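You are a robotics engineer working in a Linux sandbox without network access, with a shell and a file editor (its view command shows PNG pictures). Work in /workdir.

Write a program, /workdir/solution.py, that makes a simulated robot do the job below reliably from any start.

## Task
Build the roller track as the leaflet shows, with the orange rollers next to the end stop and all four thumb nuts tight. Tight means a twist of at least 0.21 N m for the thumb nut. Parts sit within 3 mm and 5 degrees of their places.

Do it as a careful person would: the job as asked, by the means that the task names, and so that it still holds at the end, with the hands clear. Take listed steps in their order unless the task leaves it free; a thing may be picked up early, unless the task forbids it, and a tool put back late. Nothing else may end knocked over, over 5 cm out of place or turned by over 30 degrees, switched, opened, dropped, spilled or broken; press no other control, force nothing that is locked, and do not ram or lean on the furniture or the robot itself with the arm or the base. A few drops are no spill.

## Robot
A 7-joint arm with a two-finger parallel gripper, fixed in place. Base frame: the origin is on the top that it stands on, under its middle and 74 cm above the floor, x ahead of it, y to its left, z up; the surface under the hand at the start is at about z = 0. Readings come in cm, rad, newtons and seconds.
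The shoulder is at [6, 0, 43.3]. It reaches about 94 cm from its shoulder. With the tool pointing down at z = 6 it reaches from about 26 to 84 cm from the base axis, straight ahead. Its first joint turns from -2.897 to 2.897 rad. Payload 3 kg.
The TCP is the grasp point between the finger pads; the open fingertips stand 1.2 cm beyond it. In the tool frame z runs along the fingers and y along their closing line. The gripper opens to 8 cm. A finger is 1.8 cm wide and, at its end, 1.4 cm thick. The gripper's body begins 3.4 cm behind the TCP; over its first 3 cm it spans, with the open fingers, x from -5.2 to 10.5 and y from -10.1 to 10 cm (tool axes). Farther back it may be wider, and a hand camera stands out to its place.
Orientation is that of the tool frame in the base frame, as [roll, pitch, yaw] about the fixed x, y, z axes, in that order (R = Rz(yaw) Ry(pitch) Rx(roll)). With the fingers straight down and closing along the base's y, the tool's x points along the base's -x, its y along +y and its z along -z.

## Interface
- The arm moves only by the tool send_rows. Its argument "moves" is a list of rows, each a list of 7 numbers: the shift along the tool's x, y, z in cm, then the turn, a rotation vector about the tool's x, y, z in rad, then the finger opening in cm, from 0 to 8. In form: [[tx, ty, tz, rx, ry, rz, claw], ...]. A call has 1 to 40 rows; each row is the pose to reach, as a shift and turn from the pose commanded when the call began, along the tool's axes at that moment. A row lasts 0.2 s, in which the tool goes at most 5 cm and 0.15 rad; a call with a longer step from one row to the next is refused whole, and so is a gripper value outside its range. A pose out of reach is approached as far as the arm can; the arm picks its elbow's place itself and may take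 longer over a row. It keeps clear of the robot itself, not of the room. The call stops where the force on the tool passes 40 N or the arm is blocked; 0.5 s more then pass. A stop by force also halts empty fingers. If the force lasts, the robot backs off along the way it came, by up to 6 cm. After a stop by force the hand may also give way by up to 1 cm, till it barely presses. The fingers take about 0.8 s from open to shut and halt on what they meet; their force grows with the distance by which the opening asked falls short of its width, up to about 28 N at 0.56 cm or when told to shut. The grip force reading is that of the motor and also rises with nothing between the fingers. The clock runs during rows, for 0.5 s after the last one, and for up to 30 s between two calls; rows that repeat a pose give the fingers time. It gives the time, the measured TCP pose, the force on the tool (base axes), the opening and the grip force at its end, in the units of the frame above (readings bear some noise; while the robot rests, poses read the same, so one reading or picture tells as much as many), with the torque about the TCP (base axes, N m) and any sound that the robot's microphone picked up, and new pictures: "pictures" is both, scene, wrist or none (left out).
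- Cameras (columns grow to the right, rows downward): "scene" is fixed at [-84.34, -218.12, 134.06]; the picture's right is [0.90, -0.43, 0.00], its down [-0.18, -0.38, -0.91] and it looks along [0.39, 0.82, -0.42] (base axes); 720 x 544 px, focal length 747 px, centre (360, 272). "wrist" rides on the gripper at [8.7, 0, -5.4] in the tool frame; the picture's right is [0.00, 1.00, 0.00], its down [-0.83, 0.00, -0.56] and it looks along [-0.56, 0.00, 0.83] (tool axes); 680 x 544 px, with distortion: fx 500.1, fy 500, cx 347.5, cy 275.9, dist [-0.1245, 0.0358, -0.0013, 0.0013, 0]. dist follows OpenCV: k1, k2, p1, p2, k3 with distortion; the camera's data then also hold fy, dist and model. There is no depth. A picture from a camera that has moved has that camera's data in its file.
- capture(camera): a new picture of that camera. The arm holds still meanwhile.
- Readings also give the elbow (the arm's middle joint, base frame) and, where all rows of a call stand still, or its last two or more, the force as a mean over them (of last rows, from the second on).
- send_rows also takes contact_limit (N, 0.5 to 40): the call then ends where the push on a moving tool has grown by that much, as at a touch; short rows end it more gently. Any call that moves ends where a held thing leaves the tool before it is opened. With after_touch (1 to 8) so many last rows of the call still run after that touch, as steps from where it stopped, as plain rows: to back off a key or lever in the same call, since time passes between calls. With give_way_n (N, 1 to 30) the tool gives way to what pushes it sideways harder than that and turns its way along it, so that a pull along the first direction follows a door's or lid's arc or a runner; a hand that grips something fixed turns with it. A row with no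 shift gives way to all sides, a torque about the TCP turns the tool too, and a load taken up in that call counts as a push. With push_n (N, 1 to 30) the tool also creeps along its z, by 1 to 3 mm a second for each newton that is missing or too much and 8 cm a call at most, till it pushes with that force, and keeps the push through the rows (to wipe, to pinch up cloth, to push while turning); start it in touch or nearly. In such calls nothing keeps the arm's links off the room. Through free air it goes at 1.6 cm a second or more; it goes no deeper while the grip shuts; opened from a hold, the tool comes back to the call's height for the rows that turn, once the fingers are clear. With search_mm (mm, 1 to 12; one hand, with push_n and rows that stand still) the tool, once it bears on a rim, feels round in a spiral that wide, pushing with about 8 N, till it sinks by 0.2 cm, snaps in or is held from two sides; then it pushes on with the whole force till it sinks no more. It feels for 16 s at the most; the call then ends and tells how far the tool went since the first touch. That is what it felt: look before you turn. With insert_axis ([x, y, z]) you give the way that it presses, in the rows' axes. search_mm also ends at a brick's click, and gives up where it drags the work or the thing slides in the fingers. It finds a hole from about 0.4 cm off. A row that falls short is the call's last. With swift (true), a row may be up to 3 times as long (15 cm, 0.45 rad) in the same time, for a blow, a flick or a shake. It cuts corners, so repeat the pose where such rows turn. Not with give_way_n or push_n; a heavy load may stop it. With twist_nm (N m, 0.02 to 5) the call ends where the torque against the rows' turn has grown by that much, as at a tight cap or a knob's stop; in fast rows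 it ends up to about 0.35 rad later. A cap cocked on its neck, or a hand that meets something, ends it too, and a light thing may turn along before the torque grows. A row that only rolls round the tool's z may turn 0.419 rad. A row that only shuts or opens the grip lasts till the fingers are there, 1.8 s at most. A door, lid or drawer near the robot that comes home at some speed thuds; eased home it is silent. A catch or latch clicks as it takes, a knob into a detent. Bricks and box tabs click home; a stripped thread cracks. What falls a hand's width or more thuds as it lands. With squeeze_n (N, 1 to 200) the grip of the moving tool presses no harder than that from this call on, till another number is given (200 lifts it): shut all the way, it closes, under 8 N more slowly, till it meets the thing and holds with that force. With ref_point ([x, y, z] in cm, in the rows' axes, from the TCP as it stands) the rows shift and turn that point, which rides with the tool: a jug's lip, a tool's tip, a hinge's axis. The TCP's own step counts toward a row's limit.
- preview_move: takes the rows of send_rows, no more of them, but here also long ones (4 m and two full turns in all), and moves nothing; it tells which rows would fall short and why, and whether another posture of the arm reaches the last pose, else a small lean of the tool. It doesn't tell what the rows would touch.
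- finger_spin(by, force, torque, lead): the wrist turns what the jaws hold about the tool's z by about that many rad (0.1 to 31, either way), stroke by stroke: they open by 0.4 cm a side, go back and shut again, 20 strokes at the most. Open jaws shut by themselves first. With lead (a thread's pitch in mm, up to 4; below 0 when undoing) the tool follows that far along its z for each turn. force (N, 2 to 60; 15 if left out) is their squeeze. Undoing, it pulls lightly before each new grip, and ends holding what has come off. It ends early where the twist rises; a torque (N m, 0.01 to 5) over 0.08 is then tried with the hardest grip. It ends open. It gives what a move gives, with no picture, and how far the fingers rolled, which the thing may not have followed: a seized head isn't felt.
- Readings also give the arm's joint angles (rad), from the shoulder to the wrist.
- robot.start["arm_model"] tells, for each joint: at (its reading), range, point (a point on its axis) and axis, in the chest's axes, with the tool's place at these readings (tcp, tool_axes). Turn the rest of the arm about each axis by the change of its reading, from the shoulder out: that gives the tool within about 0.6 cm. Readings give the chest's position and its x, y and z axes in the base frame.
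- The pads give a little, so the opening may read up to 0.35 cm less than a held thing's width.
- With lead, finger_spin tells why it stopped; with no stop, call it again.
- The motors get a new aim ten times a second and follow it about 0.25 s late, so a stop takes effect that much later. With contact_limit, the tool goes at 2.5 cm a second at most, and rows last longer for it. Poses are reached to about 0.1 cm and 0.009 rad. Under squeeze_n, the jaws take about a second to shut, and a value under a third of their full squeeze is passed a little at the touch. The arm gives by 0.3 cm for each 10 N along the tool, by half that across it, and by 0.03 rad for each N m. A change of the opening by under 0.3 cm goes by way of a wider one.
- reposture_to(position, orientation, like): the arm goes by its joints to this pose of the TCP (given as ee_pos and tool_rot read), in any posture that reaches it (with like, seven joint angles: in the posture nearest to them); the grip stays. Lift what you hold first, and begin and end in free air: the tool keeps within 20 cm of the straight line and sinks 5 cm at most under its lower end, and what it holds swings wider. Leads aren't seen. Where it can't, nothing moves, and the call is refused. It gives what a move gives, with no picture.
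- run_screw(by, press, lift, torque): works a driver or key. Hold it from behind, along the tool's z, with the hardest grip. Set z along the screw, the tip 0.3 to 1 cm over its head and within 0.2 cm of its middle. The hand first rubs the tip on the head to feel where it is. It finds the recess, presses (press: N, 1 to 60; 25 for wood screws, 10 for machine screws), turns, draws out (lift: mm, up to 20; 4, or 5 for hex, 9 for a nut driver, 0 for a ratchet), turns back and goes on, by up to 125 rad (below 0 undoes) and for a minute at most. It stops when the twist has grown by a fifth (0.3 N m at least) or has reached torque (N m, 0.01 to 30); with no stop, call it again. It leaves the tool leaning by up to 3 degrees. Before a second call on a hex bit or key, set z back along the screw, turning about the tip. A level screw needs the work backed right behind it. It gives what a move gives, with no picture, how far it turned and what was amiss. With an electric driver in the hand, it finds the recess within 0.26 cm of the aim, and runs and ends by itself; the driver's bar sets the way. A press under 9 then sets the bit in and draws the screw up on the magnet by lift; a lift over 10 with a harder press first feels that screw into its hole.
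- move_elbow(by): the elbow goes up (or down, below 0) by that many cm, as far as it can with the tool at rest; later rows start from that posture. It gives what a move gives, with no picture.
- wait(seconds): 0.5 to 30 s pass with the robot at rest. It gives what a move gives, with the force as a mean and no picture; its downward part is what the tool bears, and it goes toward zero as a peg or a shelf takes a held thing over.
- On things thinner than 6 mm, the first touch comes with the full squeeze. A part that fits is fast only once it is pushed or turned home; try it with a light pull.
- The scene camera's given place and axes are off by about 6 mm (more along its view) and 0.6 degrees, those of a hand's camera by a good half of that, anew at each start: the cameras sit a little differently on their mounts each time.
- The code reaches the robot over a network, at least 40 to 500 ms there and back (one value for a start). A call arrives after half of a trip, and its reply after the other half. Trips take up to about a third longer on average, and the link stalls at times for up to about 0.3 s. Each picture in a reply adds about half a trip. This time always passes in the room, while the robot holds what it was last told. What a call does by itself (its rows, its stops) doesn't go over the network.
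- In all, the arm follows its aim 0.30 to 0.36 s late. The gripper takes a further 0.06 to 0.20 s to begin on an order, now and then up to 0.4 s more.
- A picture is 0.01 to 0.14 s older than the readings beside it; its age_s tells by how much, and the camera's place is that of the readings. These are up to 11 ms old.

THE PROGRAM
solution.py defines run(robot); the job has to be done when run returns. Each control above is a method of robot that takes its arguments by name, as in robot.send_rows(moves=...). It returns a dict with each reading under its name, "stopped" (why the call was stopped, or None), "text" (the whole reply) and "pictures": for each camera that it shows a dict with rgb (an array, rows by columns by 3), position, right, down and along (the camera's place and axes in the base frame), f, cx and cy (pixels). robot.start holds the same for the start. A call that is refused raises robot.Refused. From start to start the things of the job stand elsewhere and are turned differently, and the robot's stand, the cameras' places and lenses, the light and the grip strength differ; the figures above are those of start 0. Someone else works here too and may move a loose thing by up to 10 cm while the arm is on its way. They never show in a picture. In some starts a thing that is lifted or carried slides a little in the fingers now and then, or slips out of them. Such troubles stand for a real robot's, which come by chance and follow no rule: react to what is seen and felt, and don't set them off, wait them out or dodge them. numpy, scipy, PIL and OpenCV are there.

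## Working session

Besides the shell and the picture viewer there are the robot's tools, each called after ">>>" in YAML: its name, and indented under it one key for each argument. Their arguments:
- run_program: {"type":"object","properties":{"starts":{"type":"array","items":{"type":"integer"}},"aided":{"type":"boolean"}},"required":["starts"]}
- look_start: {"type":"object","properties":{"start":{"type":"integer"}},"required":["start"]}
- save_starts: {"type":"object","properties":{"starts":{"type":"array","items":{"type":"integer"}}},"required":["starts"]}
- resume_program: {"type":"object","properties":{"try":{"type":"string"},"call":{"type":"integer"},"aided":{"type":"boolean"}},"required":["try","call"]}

Start 0 reads:
t: 0.0
ee_pos: [38.83, 29.08, 29.51]
tool_rot: [-3.141, 0.0, -3.142]
force: [0.5, 0.2, 0.5]
torque: [-0.01, 0.01, -0.02]
finger_gap: 8.01
finger_force: 0.0
joint angles: [0.674, -0.099, 0.052, 2.583, 0.009, 0.658, 0.717]
elbow: [9.81, 3.43, 75.52]
chest position: [-0.0, -0.02, 43.3]
chest axes: [[1.0, 0.0004, 0.0], [-0.0004, 1.0, 0.0], [0.0, 0.0, 1.0]]
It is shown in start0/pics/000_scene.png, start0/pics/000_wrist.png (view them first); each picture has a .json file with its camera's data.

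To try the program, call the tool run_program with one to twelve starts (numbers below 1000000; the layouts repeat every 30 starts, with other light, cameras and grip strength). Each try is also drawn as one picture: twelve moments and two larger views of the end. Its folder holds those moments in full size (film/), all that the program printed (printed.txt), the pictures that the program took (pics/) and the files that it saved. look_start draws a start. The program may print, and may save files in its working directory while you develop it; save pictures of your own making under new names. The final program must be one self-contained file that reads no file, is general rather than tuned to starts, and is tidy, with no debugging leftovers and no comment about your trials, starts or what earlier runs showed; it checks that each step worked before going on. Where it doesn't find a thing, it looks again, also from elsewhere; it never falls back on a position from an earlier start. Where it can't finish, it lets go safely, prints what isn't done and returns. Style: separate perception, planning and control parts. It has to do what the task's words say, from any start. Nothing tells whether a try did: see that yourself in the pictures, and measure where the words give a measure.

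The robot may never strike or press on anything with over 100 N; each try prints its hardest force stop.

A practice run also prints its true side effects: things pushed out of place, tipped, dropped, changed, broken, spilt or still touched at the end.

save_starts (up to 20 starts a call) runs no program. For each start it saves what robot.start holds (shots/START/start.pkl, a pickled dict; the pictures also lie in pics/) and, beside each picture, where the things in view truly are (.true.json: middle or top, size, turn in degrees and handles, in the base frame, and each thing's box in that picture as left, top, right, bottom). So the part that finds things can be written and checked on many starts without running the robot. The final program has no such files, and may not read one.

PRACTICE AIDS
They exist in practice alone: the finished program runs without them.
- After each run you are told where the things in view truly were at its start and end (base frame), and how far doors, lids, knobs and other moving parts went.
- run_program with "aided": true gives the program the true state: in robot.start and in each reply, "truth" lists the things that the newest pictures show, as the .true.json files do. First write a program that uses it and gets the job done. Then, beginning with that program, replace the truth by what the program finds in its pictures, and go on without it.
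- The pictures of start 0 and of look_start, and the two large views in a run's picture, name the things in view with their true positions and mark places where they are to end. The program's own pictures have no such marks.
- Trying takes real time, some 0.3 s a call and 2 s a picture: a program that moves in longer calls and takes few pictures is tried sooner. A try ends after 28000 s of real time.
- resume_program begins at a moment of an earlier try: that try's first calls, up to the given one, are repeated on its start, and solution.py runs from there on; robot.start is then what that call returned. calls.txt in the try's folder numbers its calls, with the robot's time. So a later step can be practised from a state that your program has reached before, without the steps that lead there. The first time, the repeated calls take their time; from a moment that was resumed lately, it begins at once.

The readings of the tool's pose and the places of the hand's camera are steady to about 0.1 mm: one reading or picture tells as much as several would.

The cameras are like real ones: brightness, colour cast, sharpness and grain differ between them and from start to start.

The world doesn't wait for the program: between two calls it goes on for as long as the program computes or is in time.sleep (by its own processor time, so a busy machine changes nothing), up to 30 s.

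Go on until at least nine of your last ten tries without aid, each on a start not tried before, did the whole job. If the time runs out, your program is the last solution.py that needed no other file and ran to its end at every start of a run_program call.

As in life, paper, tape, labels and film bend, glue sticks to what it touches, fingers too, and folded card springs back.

```bash
cd /workdir; ls -laR . | head -50; cat start0/pics/*.json
```

```text
.:
total 16
drwxr-xr-x  4 agent agent 4096 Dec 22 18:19 .
drwxr-xr-x 22 root  root  4096 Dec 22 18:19 ..
drwxr-xr-x  2 agent agent 4096 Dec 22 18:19 pics
drwxr-xr-x  3 agent agent 4096 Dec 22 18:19 start0

./pics:
total 8
drwxr-xr-x 2 agent agent 4096 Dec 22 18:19 .
drwxr-xr-x 4 agent agent 4096 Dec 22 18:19 ..

./start0:
total 12
drwxr-xr-x 3 agent agent 4096 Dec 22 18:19 .
drwxr-xr-x 4 agent agent 4096 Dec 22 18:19 ..
drwxr-xr-x 2 agent agent 4096 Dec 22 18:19 pics

./start0/pics:
total 876
drwxr-xr-x 2 agent agent   4096 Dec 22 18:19 .
drwxr-xr-x 3 agent agent   4096 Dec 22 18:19 ..
-rw-r--r-- 1 agent agent    198 Jan  1  1970 000_scene.json
-rw-r--r-- 1 agent agent 448089 Jan  1  1970 000_scene.png
-rw-r--r-- 1 agent agent    270 Jan  1  1970 000_wrist.json
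-rw-r--r-- 1 agent agent 429325 Jan  1  1970 000_wrist.png
{"position": [-84.34, -218.12, 134.06], "right": [0.9015, -0.4329, 0.0], "down": [-0.181, -0.3769, -0.9084], "along": [0.3932, 0.8189, -0.4181], "f": 747.3, "cx": 360.0, "cy": 272.0, "age_s": 0.016}{"position": [30.24, 29.05, 34.77], "right": [-0.0005, 1.0, -0.0004], "down": [0.8263, 0.0006, 0.5631], "along": [0.5631, -0.0, -0.8263], "f": 500.1, "cx": 347.5, "cy": 275.9, "fy": 500.0, "dist": [-0.1245, 0.0358, -0.0013, 0.0013, 0], "model": "radial", "age_s": 0.022}
```

View /workdir/start0/pics/000_scene.png

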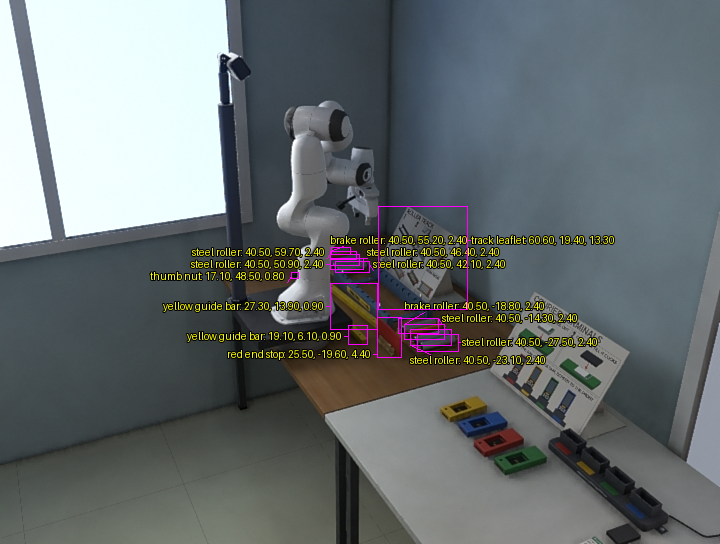

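View /workdir/start0/pics/000_wrist.png

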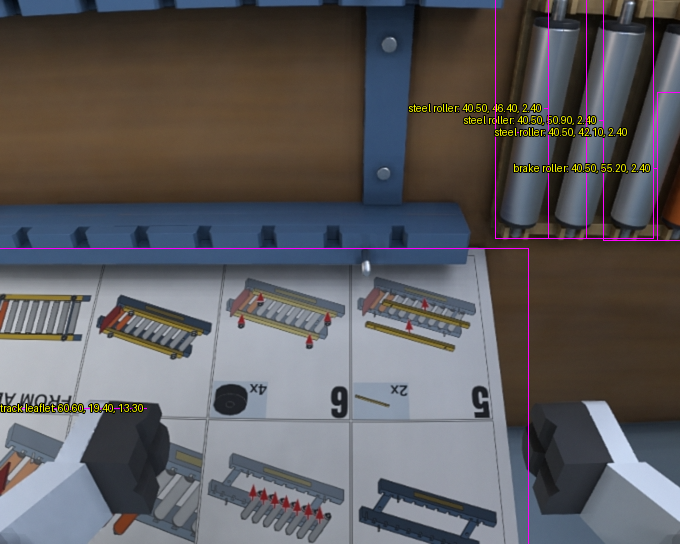

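>>> save_starts:
  starts: [0,1,2,3,4,5,6,7,8,9,10,11,12,13,14,15,16,17,18,19]

```text
shots/0: start.pkl, pics/000_scene.true.json, pics/000_wrist.true.json
shots/1: start.pkl, pics/000_scene.true.json, pics/000_wrist.true.json
shots/2: start.pkl, pics/000_scene.true.json, pics/000_wrist.true.json
shots/3: start.pkl, pics/000_scene.true.json, pics/000_wrist.true.json
shots/4: start.pkl, pics/000_scene.true.json, pics/000_wrist.true.json
shots/5: start.pkl, pics/000_scene.true.json, pics/000_wrist.true.json
shots/6: start.pkl, pics/000_scene.true.json, pics/000_wrist.true.json
shots/7: start.pkl, pics/000_scene.true.json, pics/000_wrist.true.json
shots/8: start.pkl, pics/000_scene.true.json, pics/000_wrist.true.json
shots/9: start.pkl, pics/000_scene.true.json, pics/000_wrist.true.json
shots/10: start.pkl, pics/000_scene.true.json, pics/000_wrist.true.json
shots/11: start.pkl, pics/000_scene.true.json, pics/000_wrist.true.json
shots/12: start.pkl, pics/000_scene.true.json, pics/000_wrist.true.json
shots/13: start.pkl, pics/000_scene.true.json, pics/000_wrist.true.json
shots/14: start.pkl, pics/000_scene.true.json, pics/000_wrist.true.json
shots/15: start.pkl, pics/000_scene.true.json, pics/000_wrist.true.json
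shots/16: start.pkl, pics/000_scene.true.json, pics/000_wrist.true.json
shots/17: start.pkl, pics/000_scene.true.json, pics/000_wrist.true.json
shots/18: start.pkl, pics/000_scene.true.json, pics/000_wrist.true.json
shots/19: start.pkl, pics/000_scene.true.json, pics/000_wrist.true.json
```

```bash
cd /workdir; ls -R shots | head -30; nproc; free -g; python3 -c "import cv2, scipy, numpy, sys; print(cv2.__version__, scipy.__version__, numpy.__version__, sys.version)"; pip list 2>/dev/null
```

```text
shots:
0
1
10
11
12
13
14
15
16
17
18
19
2
3
4
5
6
7
8
9

shots/0:
pics
start.pkl

shots/0/pics:
000_scene.json
000_scene.png
000_scene.true.json
2
               total        used        free      shared  buff/cache   available
Mem:               3           0           3           0           0           3
Swap:              0           0           0
4.12.0 1.16.1 2.3.5 3.13.15 (main, Aug  5 2026, 12:25:43) [GCC 15.3.0]
```

>>> save_starts:
  starts: [20,21,22,23,24,25,26,27,28,29]

```text
shots/20: start.pkl, pics/000_scene.true.json, pics/000_wrist.true.json
shots/21: start.pkl, pics/000_scene.true.json, pics/000_wrist.true.json
shots/22: start.pkl, pics/000_scene.true.json, pics/000_wrist.true.json
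shots/23: start.pkl, pics/000_scene.true.json, pics/000_wrist.true.json
shots/24: start.pkl, pics/000_scene.true.json, pics/000_wrist.true.json
shots/25: start.pkl, pics/000_scene.true.json, pics/000_wrist.true.json
shots/26: start.pkl, pics/000_scene.true.json, pics/000_wrist.true.json
shots/27: start.pkl, pics/000_scene.true.json, pics/000_wrist.true.json
shots/28: start.pkl, pics/000_scene.true.json, pics/000_wrist.true.json
shots/29: start.pkl, pics/000_scene.true.json, pics/000_wrist.true.json
```

```bash
cd /workdir; cat shots/0/pics/*.true.json; python3 -c "
import pickle
d=pickle.load(open('shots/0/start.pkl','rb'))
for k,v in d.items():
    if k=='pictures':
        for kk,vv in v.items(): print(kk,{a:(b if a!='rgb' else b.shape) for a,b in vv.items()})
    else: print(k,v)
"
```

```text
{"time_s": 0.0, "things": [{"name": "steel roller", "centre": [40.5, 59.7, 2.4], "size": [2.8, 16.6, 2.8], "yaw": -90.0, "tilt": 9, "foot_top_z": [0.8, 4.0], "box": [331, 247, 350, 254]}, {"name": "steel roller", "centre": [40.5, 50.9, 2.4], "size": [2.8, 16.6, 2.8], "yaw": -90.0, "tilt": 9, "foot_top_z": [0.8, 4.0], "box": [330, 254, 359, 265]}, {"name": "steel roller", "centre": [40.5, 46.4, 2.4], "size": [2.8, 16.6, 2.8], "yaw": -90.0, "tilt": 9, "foot_top_z": [0.8, 4.0], "box": [330, 258, 363, 269]}, {"name": "steel roller", "centre": [40.5, 42.1, 2.4], "size": [2.8, 16.6, 2.8], "yaw": -90.0, "tilt": 9, "foot_top_z": [0.8, 4.0], "box": [335, 261, 369, 272]}, {"name": "steel roller", "centre": [40.5, -14.3, 2.4], "size": [2.8, 16.6, 2.8], "yaw": -90.0, "tilt": 9, "foot_top_z": [0.8, 4.0], "box": [398, 318, 438, 333]}, {"name": "steel roller", "centre": [40.5, -23.1, 2.4], "size": [2.8, 16.6, 2.8], "yaw": -90.0, "tilt": 9, "foot_top_z": [0.8, 4.0], "box": [410, 329, 451, 345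]}, {"name": "steel roller", "centre": [40.5, -27.5, 2.4], "size": [2.8, 16.6, 2.8], "yaw": -90.0, "tilt": 9, "foot_top_z": [0.8, 4.0], "box": [417, 334, 458, 351]}, {"name": "brake roller", "centre": [40.5, 55.2, 2.4], "size": [2.8, 16.6, 2.8], "yaw": -90.0, "tilt": 9, "foot_top_z": [0.8, 4.0], "box": [330, 251, 356, 259]}, {"name": "brake roller", "centre": [40.5, -18.8, 2.4], "size": [2.8, 16.6, 2.8], "yaw": -90.0, "tilt": 9, "foot_top_z": [0.8, 4.0], "box": [404, 324, 444, 339]}, {"name": "red end stop", "centre": [25.5, -19.6, 4.4], "size": [0.6, 16.6, 7.5], "yaw": 0.0, "tilt": 0, "foot_top_z": [0.6, 8.1], "box": [377, 317, 401, 357]}, {"name": "yellow guide bar", "centre": [19.1, 6.1, 0.9], "size": [40.0, 2.2, 1.8], "yaw": -90.0, "tilt": 0, "foot_top_z": [0.0, 1.8], "box": [348, 325, 367, 344]}, {"name": "yellow guide bar", "centre": [27.3, 13.9, 0.9], "size": [40.0, 2.2, 1.8], "yaw": -85.0, "tilt": 0, "foot_top_z": [0.0, 1.8], "box": [330, 283, 377, 329]}, {"name": "thumb nut", "centre": [17.1, 48.5, 0.8], "size": [2.8, 2.8, 1.6], "yaw": 122.0, "tilt": 0, "foot_top_z": [0.0, 1.6], "box": [291, 272, 298, 278]}, {"name": "track leaflet", "centre": [60.6, 19.4, 13.3], "size": [42.0, 19.3, 26.5], "yaw": -90.0, "tilt": 0, "foot_top_z": [0.0, 26.5], "box": [378, 206, 467, 309]}]}{"time_s": 0.0, "things": [{"name": "steel roller", "centre": [40.5, 59.7, 2.4], "size": [2.8, 16.6, 2.8], "yaw": -90.0, "tilt": 9, "foot_top_z": [0.8, 4.0]}, {"name": "steel roller", "centre": [40.5, 50.9, 2.4], "size": [2.8, 16.6, 2.8], "yaw": -90.0, "tilt": 9, "foot_top_z": [0.8, 4.0], "box": [603, -1, 709, 240]}, {"name": "steel roller", "centre": [40.5, 46.4, 2.4], "size": [2.8, 16.6, 2.8], "yaw": -90.0, "tilt": 9, "foot_top_z": [0.8, 4.0], "box": [548, -4, 653, 238]}, {"name": "steel roller",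 "centre": [40.5, 42.1, 2.4], "size": [2.8, 16.6, 2.8], "yaw": -90.0, "tilt": 9, "foot_top_z": [0.8, 4.0], "box": [495, -6, 586, 238]}, {"name": "steel roller", "centre": [40.5, -14.3, 2.4], "size": [2.8, 16.6, 2.8], "yaw": -90.0, "tilt": 9, "foot_top_z": [0.8, 4.0]}, {"name": "steel roller", "centre": [40.5, -23.1, 2.4], "size": [2.8, 16.6, 2.8], "yaw": -90.0, "tilt": 9, "foot_top_z": [0.8, 4.0]}, {"name": "steel roller", "centre": [40.5, -27.5, 2.4], "size": [2.8, 16.6, 2.8], "yaw": -90.0, "tilt": 9, "foot_top_z": [0.8, 4.0]}, {"name": "brake roller", "centre": [40.5, 55.2, 2.4], "size": [2.8, 16.6, 2.8], "yaw": -90.0, "tilt": 9, "foot_top_z": [0.8, 4.0], "box": [657, 92, 709, 240]}, {"name": "brake roller", "centre": [40.5, -18.8, 2.4], "size": [2.8, 16.6, 2.8], "yaw": -90.0, "tilt": 9, "foot_top_z": [0.8, 4.0]}, {"name": "red end stop", "centre": [25.5, -19.6, 4.4], "size": [0.6, 16.6, 7.5], "yaw": 0.0, "tilt": 0, "foot_top_z": [0.6, 8.1]}, {"name": "yellow guide bar", "centre": [19.1, 6.1, 0.9], "size": [40.0, 2.2, 1.8], "yaw": -90.0, "tilt": 0, "foot_top_z": [0.0, 1.8]}, {"name": "yellow guide bar", "centre": [27.3, 13.9, 0.9], "size": [40.0, 2.2, 1.8], "yaw": -85.0, "tilt": 0, "foot_top_z": [0.0, 1.8]}, {"name": "thumb nut", "centre": [17.1, 48.5, 0.8], "size": [2.8, 2.8, 1.6], "yaw": 122.0, "tilt": 0, "foot_top_z": [0.0, 1.6]}, {"name": "track leaflet", "centre": [60.6, 19.4, 13.3], "size": [42.0, 19.3, 26.5], "yaw": -90.0, "tilt": 0, "foot_top_z": [0.0, 26.5], "box": [-12, 248, 528, 566]}]}stopped None
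text t: 0.0
ee_pos: [38.83, 29.08, 29.51]
tool_rot: [-3.141, 0.0, -3.142]
force: [0.5, 0.2, 0.5]
torque: [-0.01, 0.01, -0.02]
finger_gap: 8.01
finger_force: 0.0
joint angles: [0.674, -0.099, 0.052, 2.583, 0.009, 0.658, 0.717]
elbow: [9.81, 3.43, 75.52]
chest position: [-0.0, -0.02, 43.3]
chest axes: [[1.0, 0.0004, 0.0], [-0.0004, 1.0, 0.0], [0.0, 0.0, 1.0]]
t 0.0
ee_pos [38.83, 29.08, 29.51]
tool_rot [-3.141, 0.0, -3.142]
force [0.5, 0.2, 0.5]
torque [-0.01, 0.01, -0.02]
finger_gap 8.01
finger_force 0.0
joint angles [0.674, -0.099, 0.052, 2.583, 0.009, 0.658, 0.717]
elbow [9.81, 3.43, 75.52]
chest position [-0.0, -0.02, 43.3]
chest axes [[1.0, 0.0004, 0.0], [-0.0004, 1.0, 0.0], [0.0, 0.0, 1.0]]
scene {'position': array([ -84.34, -218.12,  134.06]), 'right': array([ 0.9015, -0.4329,  0.    ]), 'down': array([-0.181 , -0.3769, -0.9084]), 'along': array([ 0.3932,  0.8189, -0.4181]), 'f': 747.3, 'cx': 360.0, 'cy': 272.0, 'age_s': 0.016, 'rgb': (544, 720, 3)}
wrist {'position': array([30.24, 29.05, 34.77]), 'right': array([-5.e-04,  1.e+00, -4.e-04]), 'down': array([8.263e-01, 6.000e-04, 5.631e-01]), 'along': array([ 0.5631, -0.    , -0.8263]), 'f': 500.1, 'cx': 347.5, 'cy': 275.9, 'fy': 500.0, 'dist': array([-0.1245,  0.0358, -0.0013,  0.0013,  0.    ]), 'model': 'radial', 'age_s': 0.022, 'rgb': (544, 680, 3)}
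arm_model {'at': [0.67317, -0.09948, 0.05219, 2.58379, 0.00855, 0.65712, 0.71803], 'range': [[-2.86234, 2.86234], [-1.72788, 1.72788], [-2.86234, 2.86234], [0.10472, 3.03687], [-2.86234, 2.86234], [-0.57596, 3.12414], [-3.64774, 2.07694]], 'point': [[6.0, 0.0, 0.0], [6.0, 0.0, 0.0], [3.54, -1.96, 31.45], [9.69, 3.49, 32.27], [32.22, 23.28, 6.9], [32.22, 23.28, 6.9], [38.84, 29.07, -3.8]], 'axis': [[0.0, 0.0, 1.0], [-0.6235, 0.7818, 0.0], [-0.0777, -0.062, 0.9951], [-0.6633, 0.7484, -0.0052], [0.4599, 0.4021, -0.7917], [-0.6582, 0.7528, 0.0], [0.0, 0.0, -1.0]], 'slides': [False, False, False, False, False, False, False], 'tcp': [38.84, 29.07, -13.8], 'tool_axes': [[-1.0, -0.0004, 0.0], [-0.0004, 1.0, 0.0], [0.0, 0.0, -1.0]]}
```

View /workdir/shots/0/pics/000_scene.png

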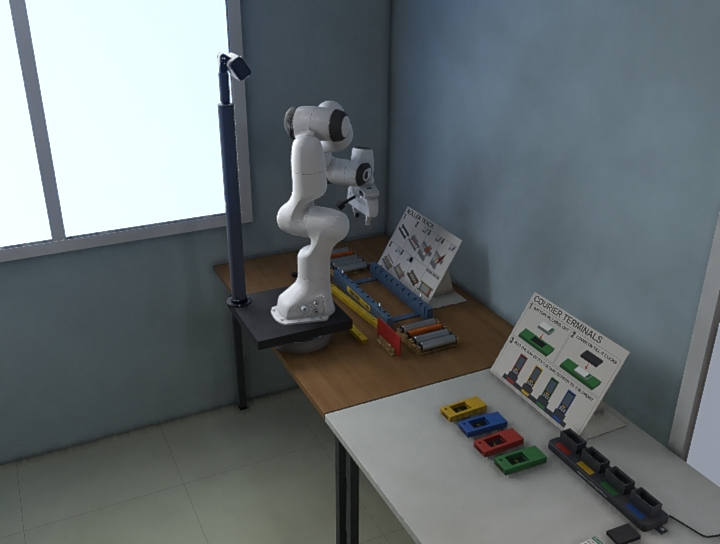

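```bash
cd /workdir; cat > /tmp/m.py <<'E'
import json,pickle,cv2,numpy as np
for s in range(30):
    d=pickle.load(open(f'shots/{s}/start.pkl','rb'))
    print('==',s,d['ee_pos'],d['tool_rot'],d['chest position'],d['chest axes'][0], d['pictures']['scene']['position'])
    seen=[]
    for c in ['scene','wrist']:
        for t in json.load(open(f'shots/{s}/pics/000_{c}.true.json'))['things']:
            k=(t['name'],t['centre'],t['yaw'])
            if k not in seen: seen.append(k)
    if s<8:
      for k in seen: print('  ',k)
ims=[cv2.imread(f'shots/{s}/pics/000_scene.png') for s in range(1,7)]
cv2.imwrite('/tmp/a.png',np.vstack([np.hstack(ims[i:i+2]) for i in (0,2,4)]))
ims=[cv2.imread(f'shots/{s}/pics/000_wrist.png') for s in range(1,7)]
cv2.imwrite('/tmp/b.png',np.vstack([np.hstack(ims[i:i+2]) for i in (0,2,4)]))
E
python3 /tmp/m.py
```

```text
== 0 [38.83, 29.08, 29.51] [-3.141, 0.0, -3.142] [-0.0, -0.02, 43.3] [1.0, 0.0004, 0.0] [ -84.34 -218.12  134.06]
   ('steel roller', [40.5, 59.7, 2.4], -90.0)
   ('steel roller', [40.5, 50.9, 2.4], -90.0)
   ('steel roller', [40.5, 46.4, 2.4], -90.0)
   ('steel roller', [40.5, 42.1, 2.4], -90.0)
   ('steel roller', [40.5, -14.3, 2.4], -90.0)
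   ('steel roller', [40.5, -23.1, 2.4], -90.0)
   ('steel roller', [40.5, -27.5, 2.4], -90.0)
   ('brake roller', [40.5, 55.2, 2.4], -90.0)
   ('brake roller', [40.5, -18.8, 2.4], -90.0)
   ('red end stop', [25.5, -19.6, 4.4], 0.0)
   ('yellow guide bar', [19.1, 6.1, 0.9], -90.0)
   ('yellow guide bar', [27.3, 13.9, 0.9], -85.0)
   ('thumb nut', [17.1, 48.5, 0.8], 122.0)
   ('track leaflet', [60.6, 19.4, 13.3], -90.0)
== 1 [46.46, 31.22, 29.96] [-3.142, 0.0, -3.141] [0.01, 0.0, 43.3] [1.0, 0.0004, 0.0] [22.05 64.76 71.67]
   ('steel roller', [40.5, 69.7, 2.4], -90.0)
   ('steel roller', [40.5, 60.9, 2.4], -90.0)
   ('steel roller', [40.5, 56.4, 2.4], -90.0)
   ('steel roller', [40.5, 52.1, 2.4], -90.0)
   ('steel roller', [40.5, -4.3, 2.4], -90.0)
   ('steel roller', [40.5, -13.1, 2.4], -90.0)
   ('steel roller', [40.5, -17.5, 2.4], -90.0)
   ('brake roller', [40.5, 65.2, 2.4], -90.0)
   ('brake roller', [40.5, -8.8, 2.4], -90.0)
   ('red end stop', [25.5, -9.6, 4.4], 0.0)
   ('yellow guide bar', [16.8, 19.6, 0.9], -98.0)
   ('yellow guide bar', [27.7, 25.6, 0.9], -91.0)
   ('thumb nut', [22.9, 72.8, 0.8], -152.0)
   ('thumb nut', [24.8, 66.0, 0.8], 26.0)
   ('thumb nut', [28.1, 60.4, 0.8], 55.0)
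   ('thumb nut', [22.0, 47.6, 0.8], -59.0)
== 2 [52.3, 2.43, 28.71] [-3.142, 0.0, -3.141] [0.01, 0.01, 43.29] [1.0, 0.0, 0.0] [  5.44  45.98 115.5 ]
   ('steel roller', [40.5, 69.7, 2.4], -90.0)
   ('steel roller', [40.5, 60.9, 2.4], -90.0)
   ('steel roller', [40.5, 56.3, 2.4], -90.0)
   ('steel roller', [40.5, 52.1, 2.4], -90.0)
   ('steel roller', [40.5, -4.3, 2.4], -90.0)
   ('steel roller', [40.5, -13.1, 2.4], -90.0)
   ('steel roller', [40.5, -17.5, 2.4], -90.0)
   ('brake roller', [40.5, 65.1, 2.4], -90.0)
   ('brake roller', [40.5, -8.9, 2.4], -90.0)
   ('red end stop', [25.5, -9.6, 4.4], 0.0)
   ('yellow guide bar', [19.7, 19.7, 0.9], -86.0)
   ('yellow guide bar', [27.7, 21.8, 0.9], -92.0)
   ('thumb nut', [29.7, 75.3, 0.8], 91.0)
   ('thumb nut', [15.8, 55.8, 0.8], 95.0)
   ('thumb nut', [20.6, 54.2, 0.8], -5.0)
   ('thumb nut', [20.6, 47.0, 0.8], -34.0)
== 3 [34.0, 29.92, 30.02] [-3.141, 0.0, 3.142] [0.01, -0.0, 43.3] [1.0, 0.0004, 0.0] [ -3.61 -76.78  86.27]
   ('steel roller', [40.5, 34.7, 2.4], -90.0)
   ('steel roller', [40.5, 25.9, 2.4], -90.0)
   ('steel roller', [40.5, 21.4, 2.4], -90.0)
   ('steel roller', [40.5, 17.1, 2.4], -90.0)
   ('steel roller', [40.5, -39.3, 2.4], -90.0)
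   ('steel roller', [40.5, -48.1, 2.4], -90.0)
   ('steel roller', [40.5, -52.5, 2.4], -90.0)
   ('brake roller', [40.5, 30.2, 2.4], -90.0)
   ('brake roller', [40.5, -43.8, 2.4], -90.0)
   ('red end stop', [25.5, -44.6, 4.4], 0.0)
   ('yellow guide bar', [17.2, -16.0, 0.9], -82.0)
   ('yellow guide bar', [28.0, -8.7, 0.9], 89.0)
   ('thumb nut', [20.6, 34.2, 0.8], 102.0)
   ('thumb nut', [20.1, 16.9, 0.8], 79.0)
   ('thumb nut', [17.2, 11.3, 0.8], 65.0)
   ('thumb nut', [28.0, 15.8, 0.8], 81.0)
== 4 [27.74, 34.77, 32.55] [3.141, 0.0, 3.141] [-0.01, -0.01, 43.29] [1.0, 0.0004, 0.0] [ -40.84 -101.8   143.28]
   ('steel roller', [40.5, 44.7, 2.4], -90.0)
   ('steel roller', [40.5, 35.9, 2.4], -90.0)
   ('steel roller', [40.5, 31.4, 2.4], -90.0)
   ('steel roller', [40.5, 27.1, 2.4], -90.0)
   ('steel roller', [40.5, -29.3, 2.4], -90.0)
   ('steel roller', [40.5, -38.1, 2.4], -90.0)
   ('steel roller', [40.5, -42.5, 2.4], -90.0)
   ('brake roller', [40.5, 40.2, 2.4], -90.0)
   ('brake roller', [40.5, -33.8, 2.4], -90.0)
   ('red end stop', [25.5, -34.6, 4.4], 0.0)
   ('yellow guide bar', [19.8, -13.3, 0.9], -95.0)
   ('yellow guide bar', [28.5, 5.3, 0.9], -89.0)
   ('thumb nut', [36.1, 51.5, 0.8], -114.0)
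   ('thumb nut', [27.2, 39.9, 0.8], 112.0)
   ('thumb nut', [37.5, 20.7, 0.8], 128.0)
== 5 [12.65, 54.33, 29.48] [3.141, 0.0, -3.142] [0.01, -0.0, 43.29] [1.0, 0.0, 0.0] [39.78 49.87 71.68]
   ('steel roller', [40.5, 59.7, 2.4], -90.0)
   ('steel roller', [40.5, 50.9, 2.4], -90.0)
   ('steel roller', [40.5, 46.3, 2.4], -90.0)
   ('steel roller', [40.5, 42.1, 2.4], -90.0)
   ('steel roller', [40.5, -14.3, 2.4], -90.0)
   ('steel roller', [40.5, -23.1, 2.4], -90.0)
   ('steel roller', [40.5, -27.5, 2.4], -90.0)
   ('brake roller', [40.5, 55.1, 2.4], -90.0)
   ('brake roller', [40.5, -18.9, 2.4], -90.0)
   ('red end stop', [25.5, -19.6, 4.4], 0.0)
   ('yellow guide bar', [17.6, 24.2, 0.9], -85.0)
   ('yellow guide bar', [25.3, 13.8, 0.9], -87.0)
   ('thumb nut', [19.3, 57.2, 0.8], -76.0)
   ('thumb nut', [26.9, 53.9, 0.8], 90.0)
   ('thumb nut', [5.5, 37.9, 0.8], -150.0)
   ('thumb nut', [25.5, 37.2, 0.8], -155.0)
== 6 [23.97, 34.02, 33.87] [-3.142, 0.0, 3.141] [-0.0, 0.03, 43.3] [1.0, 0.0004, 0.0] [ 13.62 -73.14  76.98]
   ('steel roller', [40.5, 49.7, 2.4], -90.0)
   ('steel roller', [40.5, 40.9, 2.4], -90.0)
   ('steel roller', [40.5, 36.4, 2.4], -90.0)
   ('steel roller', [40.5, 32.1, 2.4], -90.0)
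   ('steel roller', [40.5, -24.3, 2.4], -90.0)
   ('steel roller', [40.5, -33.1, 2.4], -90.0)
   ('steel roller', [40.5, -37.5, 2.4], -90.0)
   ('brake roller', [40.5, 45.2, 2.4], -90.0)
   ('brake roller', [40.5, -28.8, 2.4], -90.0)
   ('red end stop', [25.5, -29.6, 4.4], 0.0)
   ('yellow guide bar', [16.9, 1.4, 0.9], -96.0)
   ('yellow guide bar', [24.2, 2.1, 0.9], -92.0)
   ('thumb nut', [21.3, 51.9, 0.8], 80.0)
   ('thumb nut', [23.0, 30.9, 0.8], 95.0)
   ('thumb nut', [28.0, 27.0, 0.8], -55.0)
== 7 [48.49, -1.53, 30.01] [3.141, 0.0, -3.14] [-0.0, -0.01, 43.3] [1.0, 0.0004, 0.0] [-13.96 -72.4   85.58]
   ('steel roller', [40.5, 34.7, 2.4], -90.0)
   ('steel roller', [40.5, 25.9, 2.4], -90.0)
   ('steel roller', [40.5, 21.4, 2.4], -90.0)
   ('steel roller', [40.5, 17.1, 2.4], -90.0)
   ('steel roller', [40.5, -39.3, 2.4], -90.0)
   ('steel roller', [40.5, -48.1, 2.4], -90.0)
   ('steel roller', [40.5, -52.5, 2.4], -90.0)
   ('brake roller', [40.5, 30.2, 2.4], -90.0)
   ('brake roller', [40.5, -43.8, 2.4], -90.0)
   ('red end stop', [25.5, -44.6, 4.4], 0.0)
   ('yellow guide bar', [17.7, -4.6, 0.9], -89.0)
   ('yellow guide bar', [23.8, -14.2, 0.9], -87.0)
   ('thumb nut', [25.1, 26.7, 0.8], -176.0)
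   ('thumb nut', [37.3, 9.9, 0.8], -173.0)
   ('track leaflet', [61.4, -8.7, 13.3], -92.0)
== 8 [46.07, 15.15, 29.37] [3.142, 0.0, 3.141] [0.02, -0.0, 43.29] [1.0, 0.0, 0.0] [ -2.42 -46.43  91.39]
== 9 [46.02, -16.04, 35.57] [-3.14, 0.0, 3.142] [0.0, 0.01, 43.28] [1.0, 0.0004, 0.0] [-18.22 -74.63 124.26]
== 10 [49.51, 26.13, 30.03] [-3.141, 0.0, 3.141] [0.0, 0.01, 43.29] [1.0, 0.0004, 0.0] [  6.61 -83.7   79.44]
== 11 [38.34, 29.75, 37.59] [-3.142, 0.0, 3.142] [-0.02, -0.0, 43.31] [1.0, 0.0004, 0.0] [-32.12 -94.2  151.57]
== 12 [55.3, 7.63, 29.53] [-3.142, 0.0, 3.141] [-0.01, -0.0, 43.31] [1.0, -0.0002, 0.0] [-41.94 -45.78  80.36]
== 13 [35.31, 33.25, 32.26] [3.142, 0.0, 3.142] [-0.01, 0.0, 43.31] [1.0, 0.0, 0.0] [ -6.75 -69.48  53.08]
== 14 [51.23, 22.56, 28.71] [3.142, 0.0, -3.141] [-0.0, -0.01, 43.28] [1.0, -0.0002, 0.0] [ 44.77  39.63 111.43]
== 15 [37.0, 32.21, 30.7] [-3.142, 0.0, -3.142] [-0.0, -0.01, 43.29] [1.0, 0.0, 0.0] [ -7.23 -86.55  60.11]
== 16 [42.96, -22.55, 29.25] [3.142, 0.0, 3.141] [0.01, -0.0, 43.31] [1.0, -0.0002, 0.0] [-34.42 -46.34  66.99]
== 17 [49.44, -10.16, 30.32] [-3.14, 0.002, 3.142] [-0.0, 0.01, 43.3] [1.0, 0.0004, 0.0] [  8.7  -63.8   92.38]
== 18 [34.67, 33.96, 31.51] [3.141, 0.0, 3.142] [0.0, -0.0, 43.29] [1.0, -0.0002, 0.0] [40.25 56.71 99.12]
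== 19 [47.97, 7.26, 27.61] [-3.142, 0.0, -3.141] [-0.0, -0.0, 43.29] [1.0, 0.0004, 0.0] [-19.12 -66.93  52.29]
== 20 [42.16, 24.02, 36.08] [-3.141, 0.0, -3.141] [0.01, -0.01, 43.3] [1.0, 0.0004, 0.0] [ -24.77 -102.54   84.9 ]
== 21 [46.86, -18.46, 30.74] [3.141, 0.0, 3.142] [-0.0, 0.02, 43.3] [1.0, 0.0, 0.0] [-26.16 -65.12 127.91]
== 22 [51.22, 22.59, 32.55] [3.142, 0.0, -3.141] [-0.0, 0.0, 43.29] [1.0, -0.0002, 0.0] [-86.66 -45.05 134.41]
== 23 [13.45, 46.9, 34.48] [-3.142, 0.0, -3.142] [0.01, 0.01, 43.3] [1.0, 0.0, 0.0] [  2.93  44.11 117.1 ]
== 24 [47.84, 8.06, 28.71] [3.141, 0.0, -3.142] [-0.01, -0.01, 43.3] [1.0, 0.0004, 0.0] [  8.04 -50.77  80.29]
== 25 [38.87, 29.02, 27.63] [-3.141, 0.0, -3.14] [-0.0, 0.01, 43.29] [1.0, 0.0004, 0.0] [  2.55 -53.08  85.13]
== 26 [42.63, -1.32, 36.94] [3.141, 0.0, -3.141] [0.0, 0.01, 43.29] [1.0, 0.0004, 0.0] [ -12.22 -100.67   96.15]
== 27 [51.17, 22.7, 33.59] [-3.141, 0.0, -3.141] [0.01, -0.01, 43.3] [1.0, 0.0004, 0.0] [ -39.98 -111.43  128.45]
== 28 [48.5, 0.09, 30.92] [3.142, 0.0, -3.141] [-0.01, -0.01, 43.29] [1.0, 0.0, 0.0] [-10.02 -68.93  78.84]
== 29 [47.14, 30.2, 30.4] [-3.141, 0.0, -3.142] [0.0, 0.0, 43.28] [1.0, 0.0004, 0.0] [-10.79 -71.22  75.67]
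```

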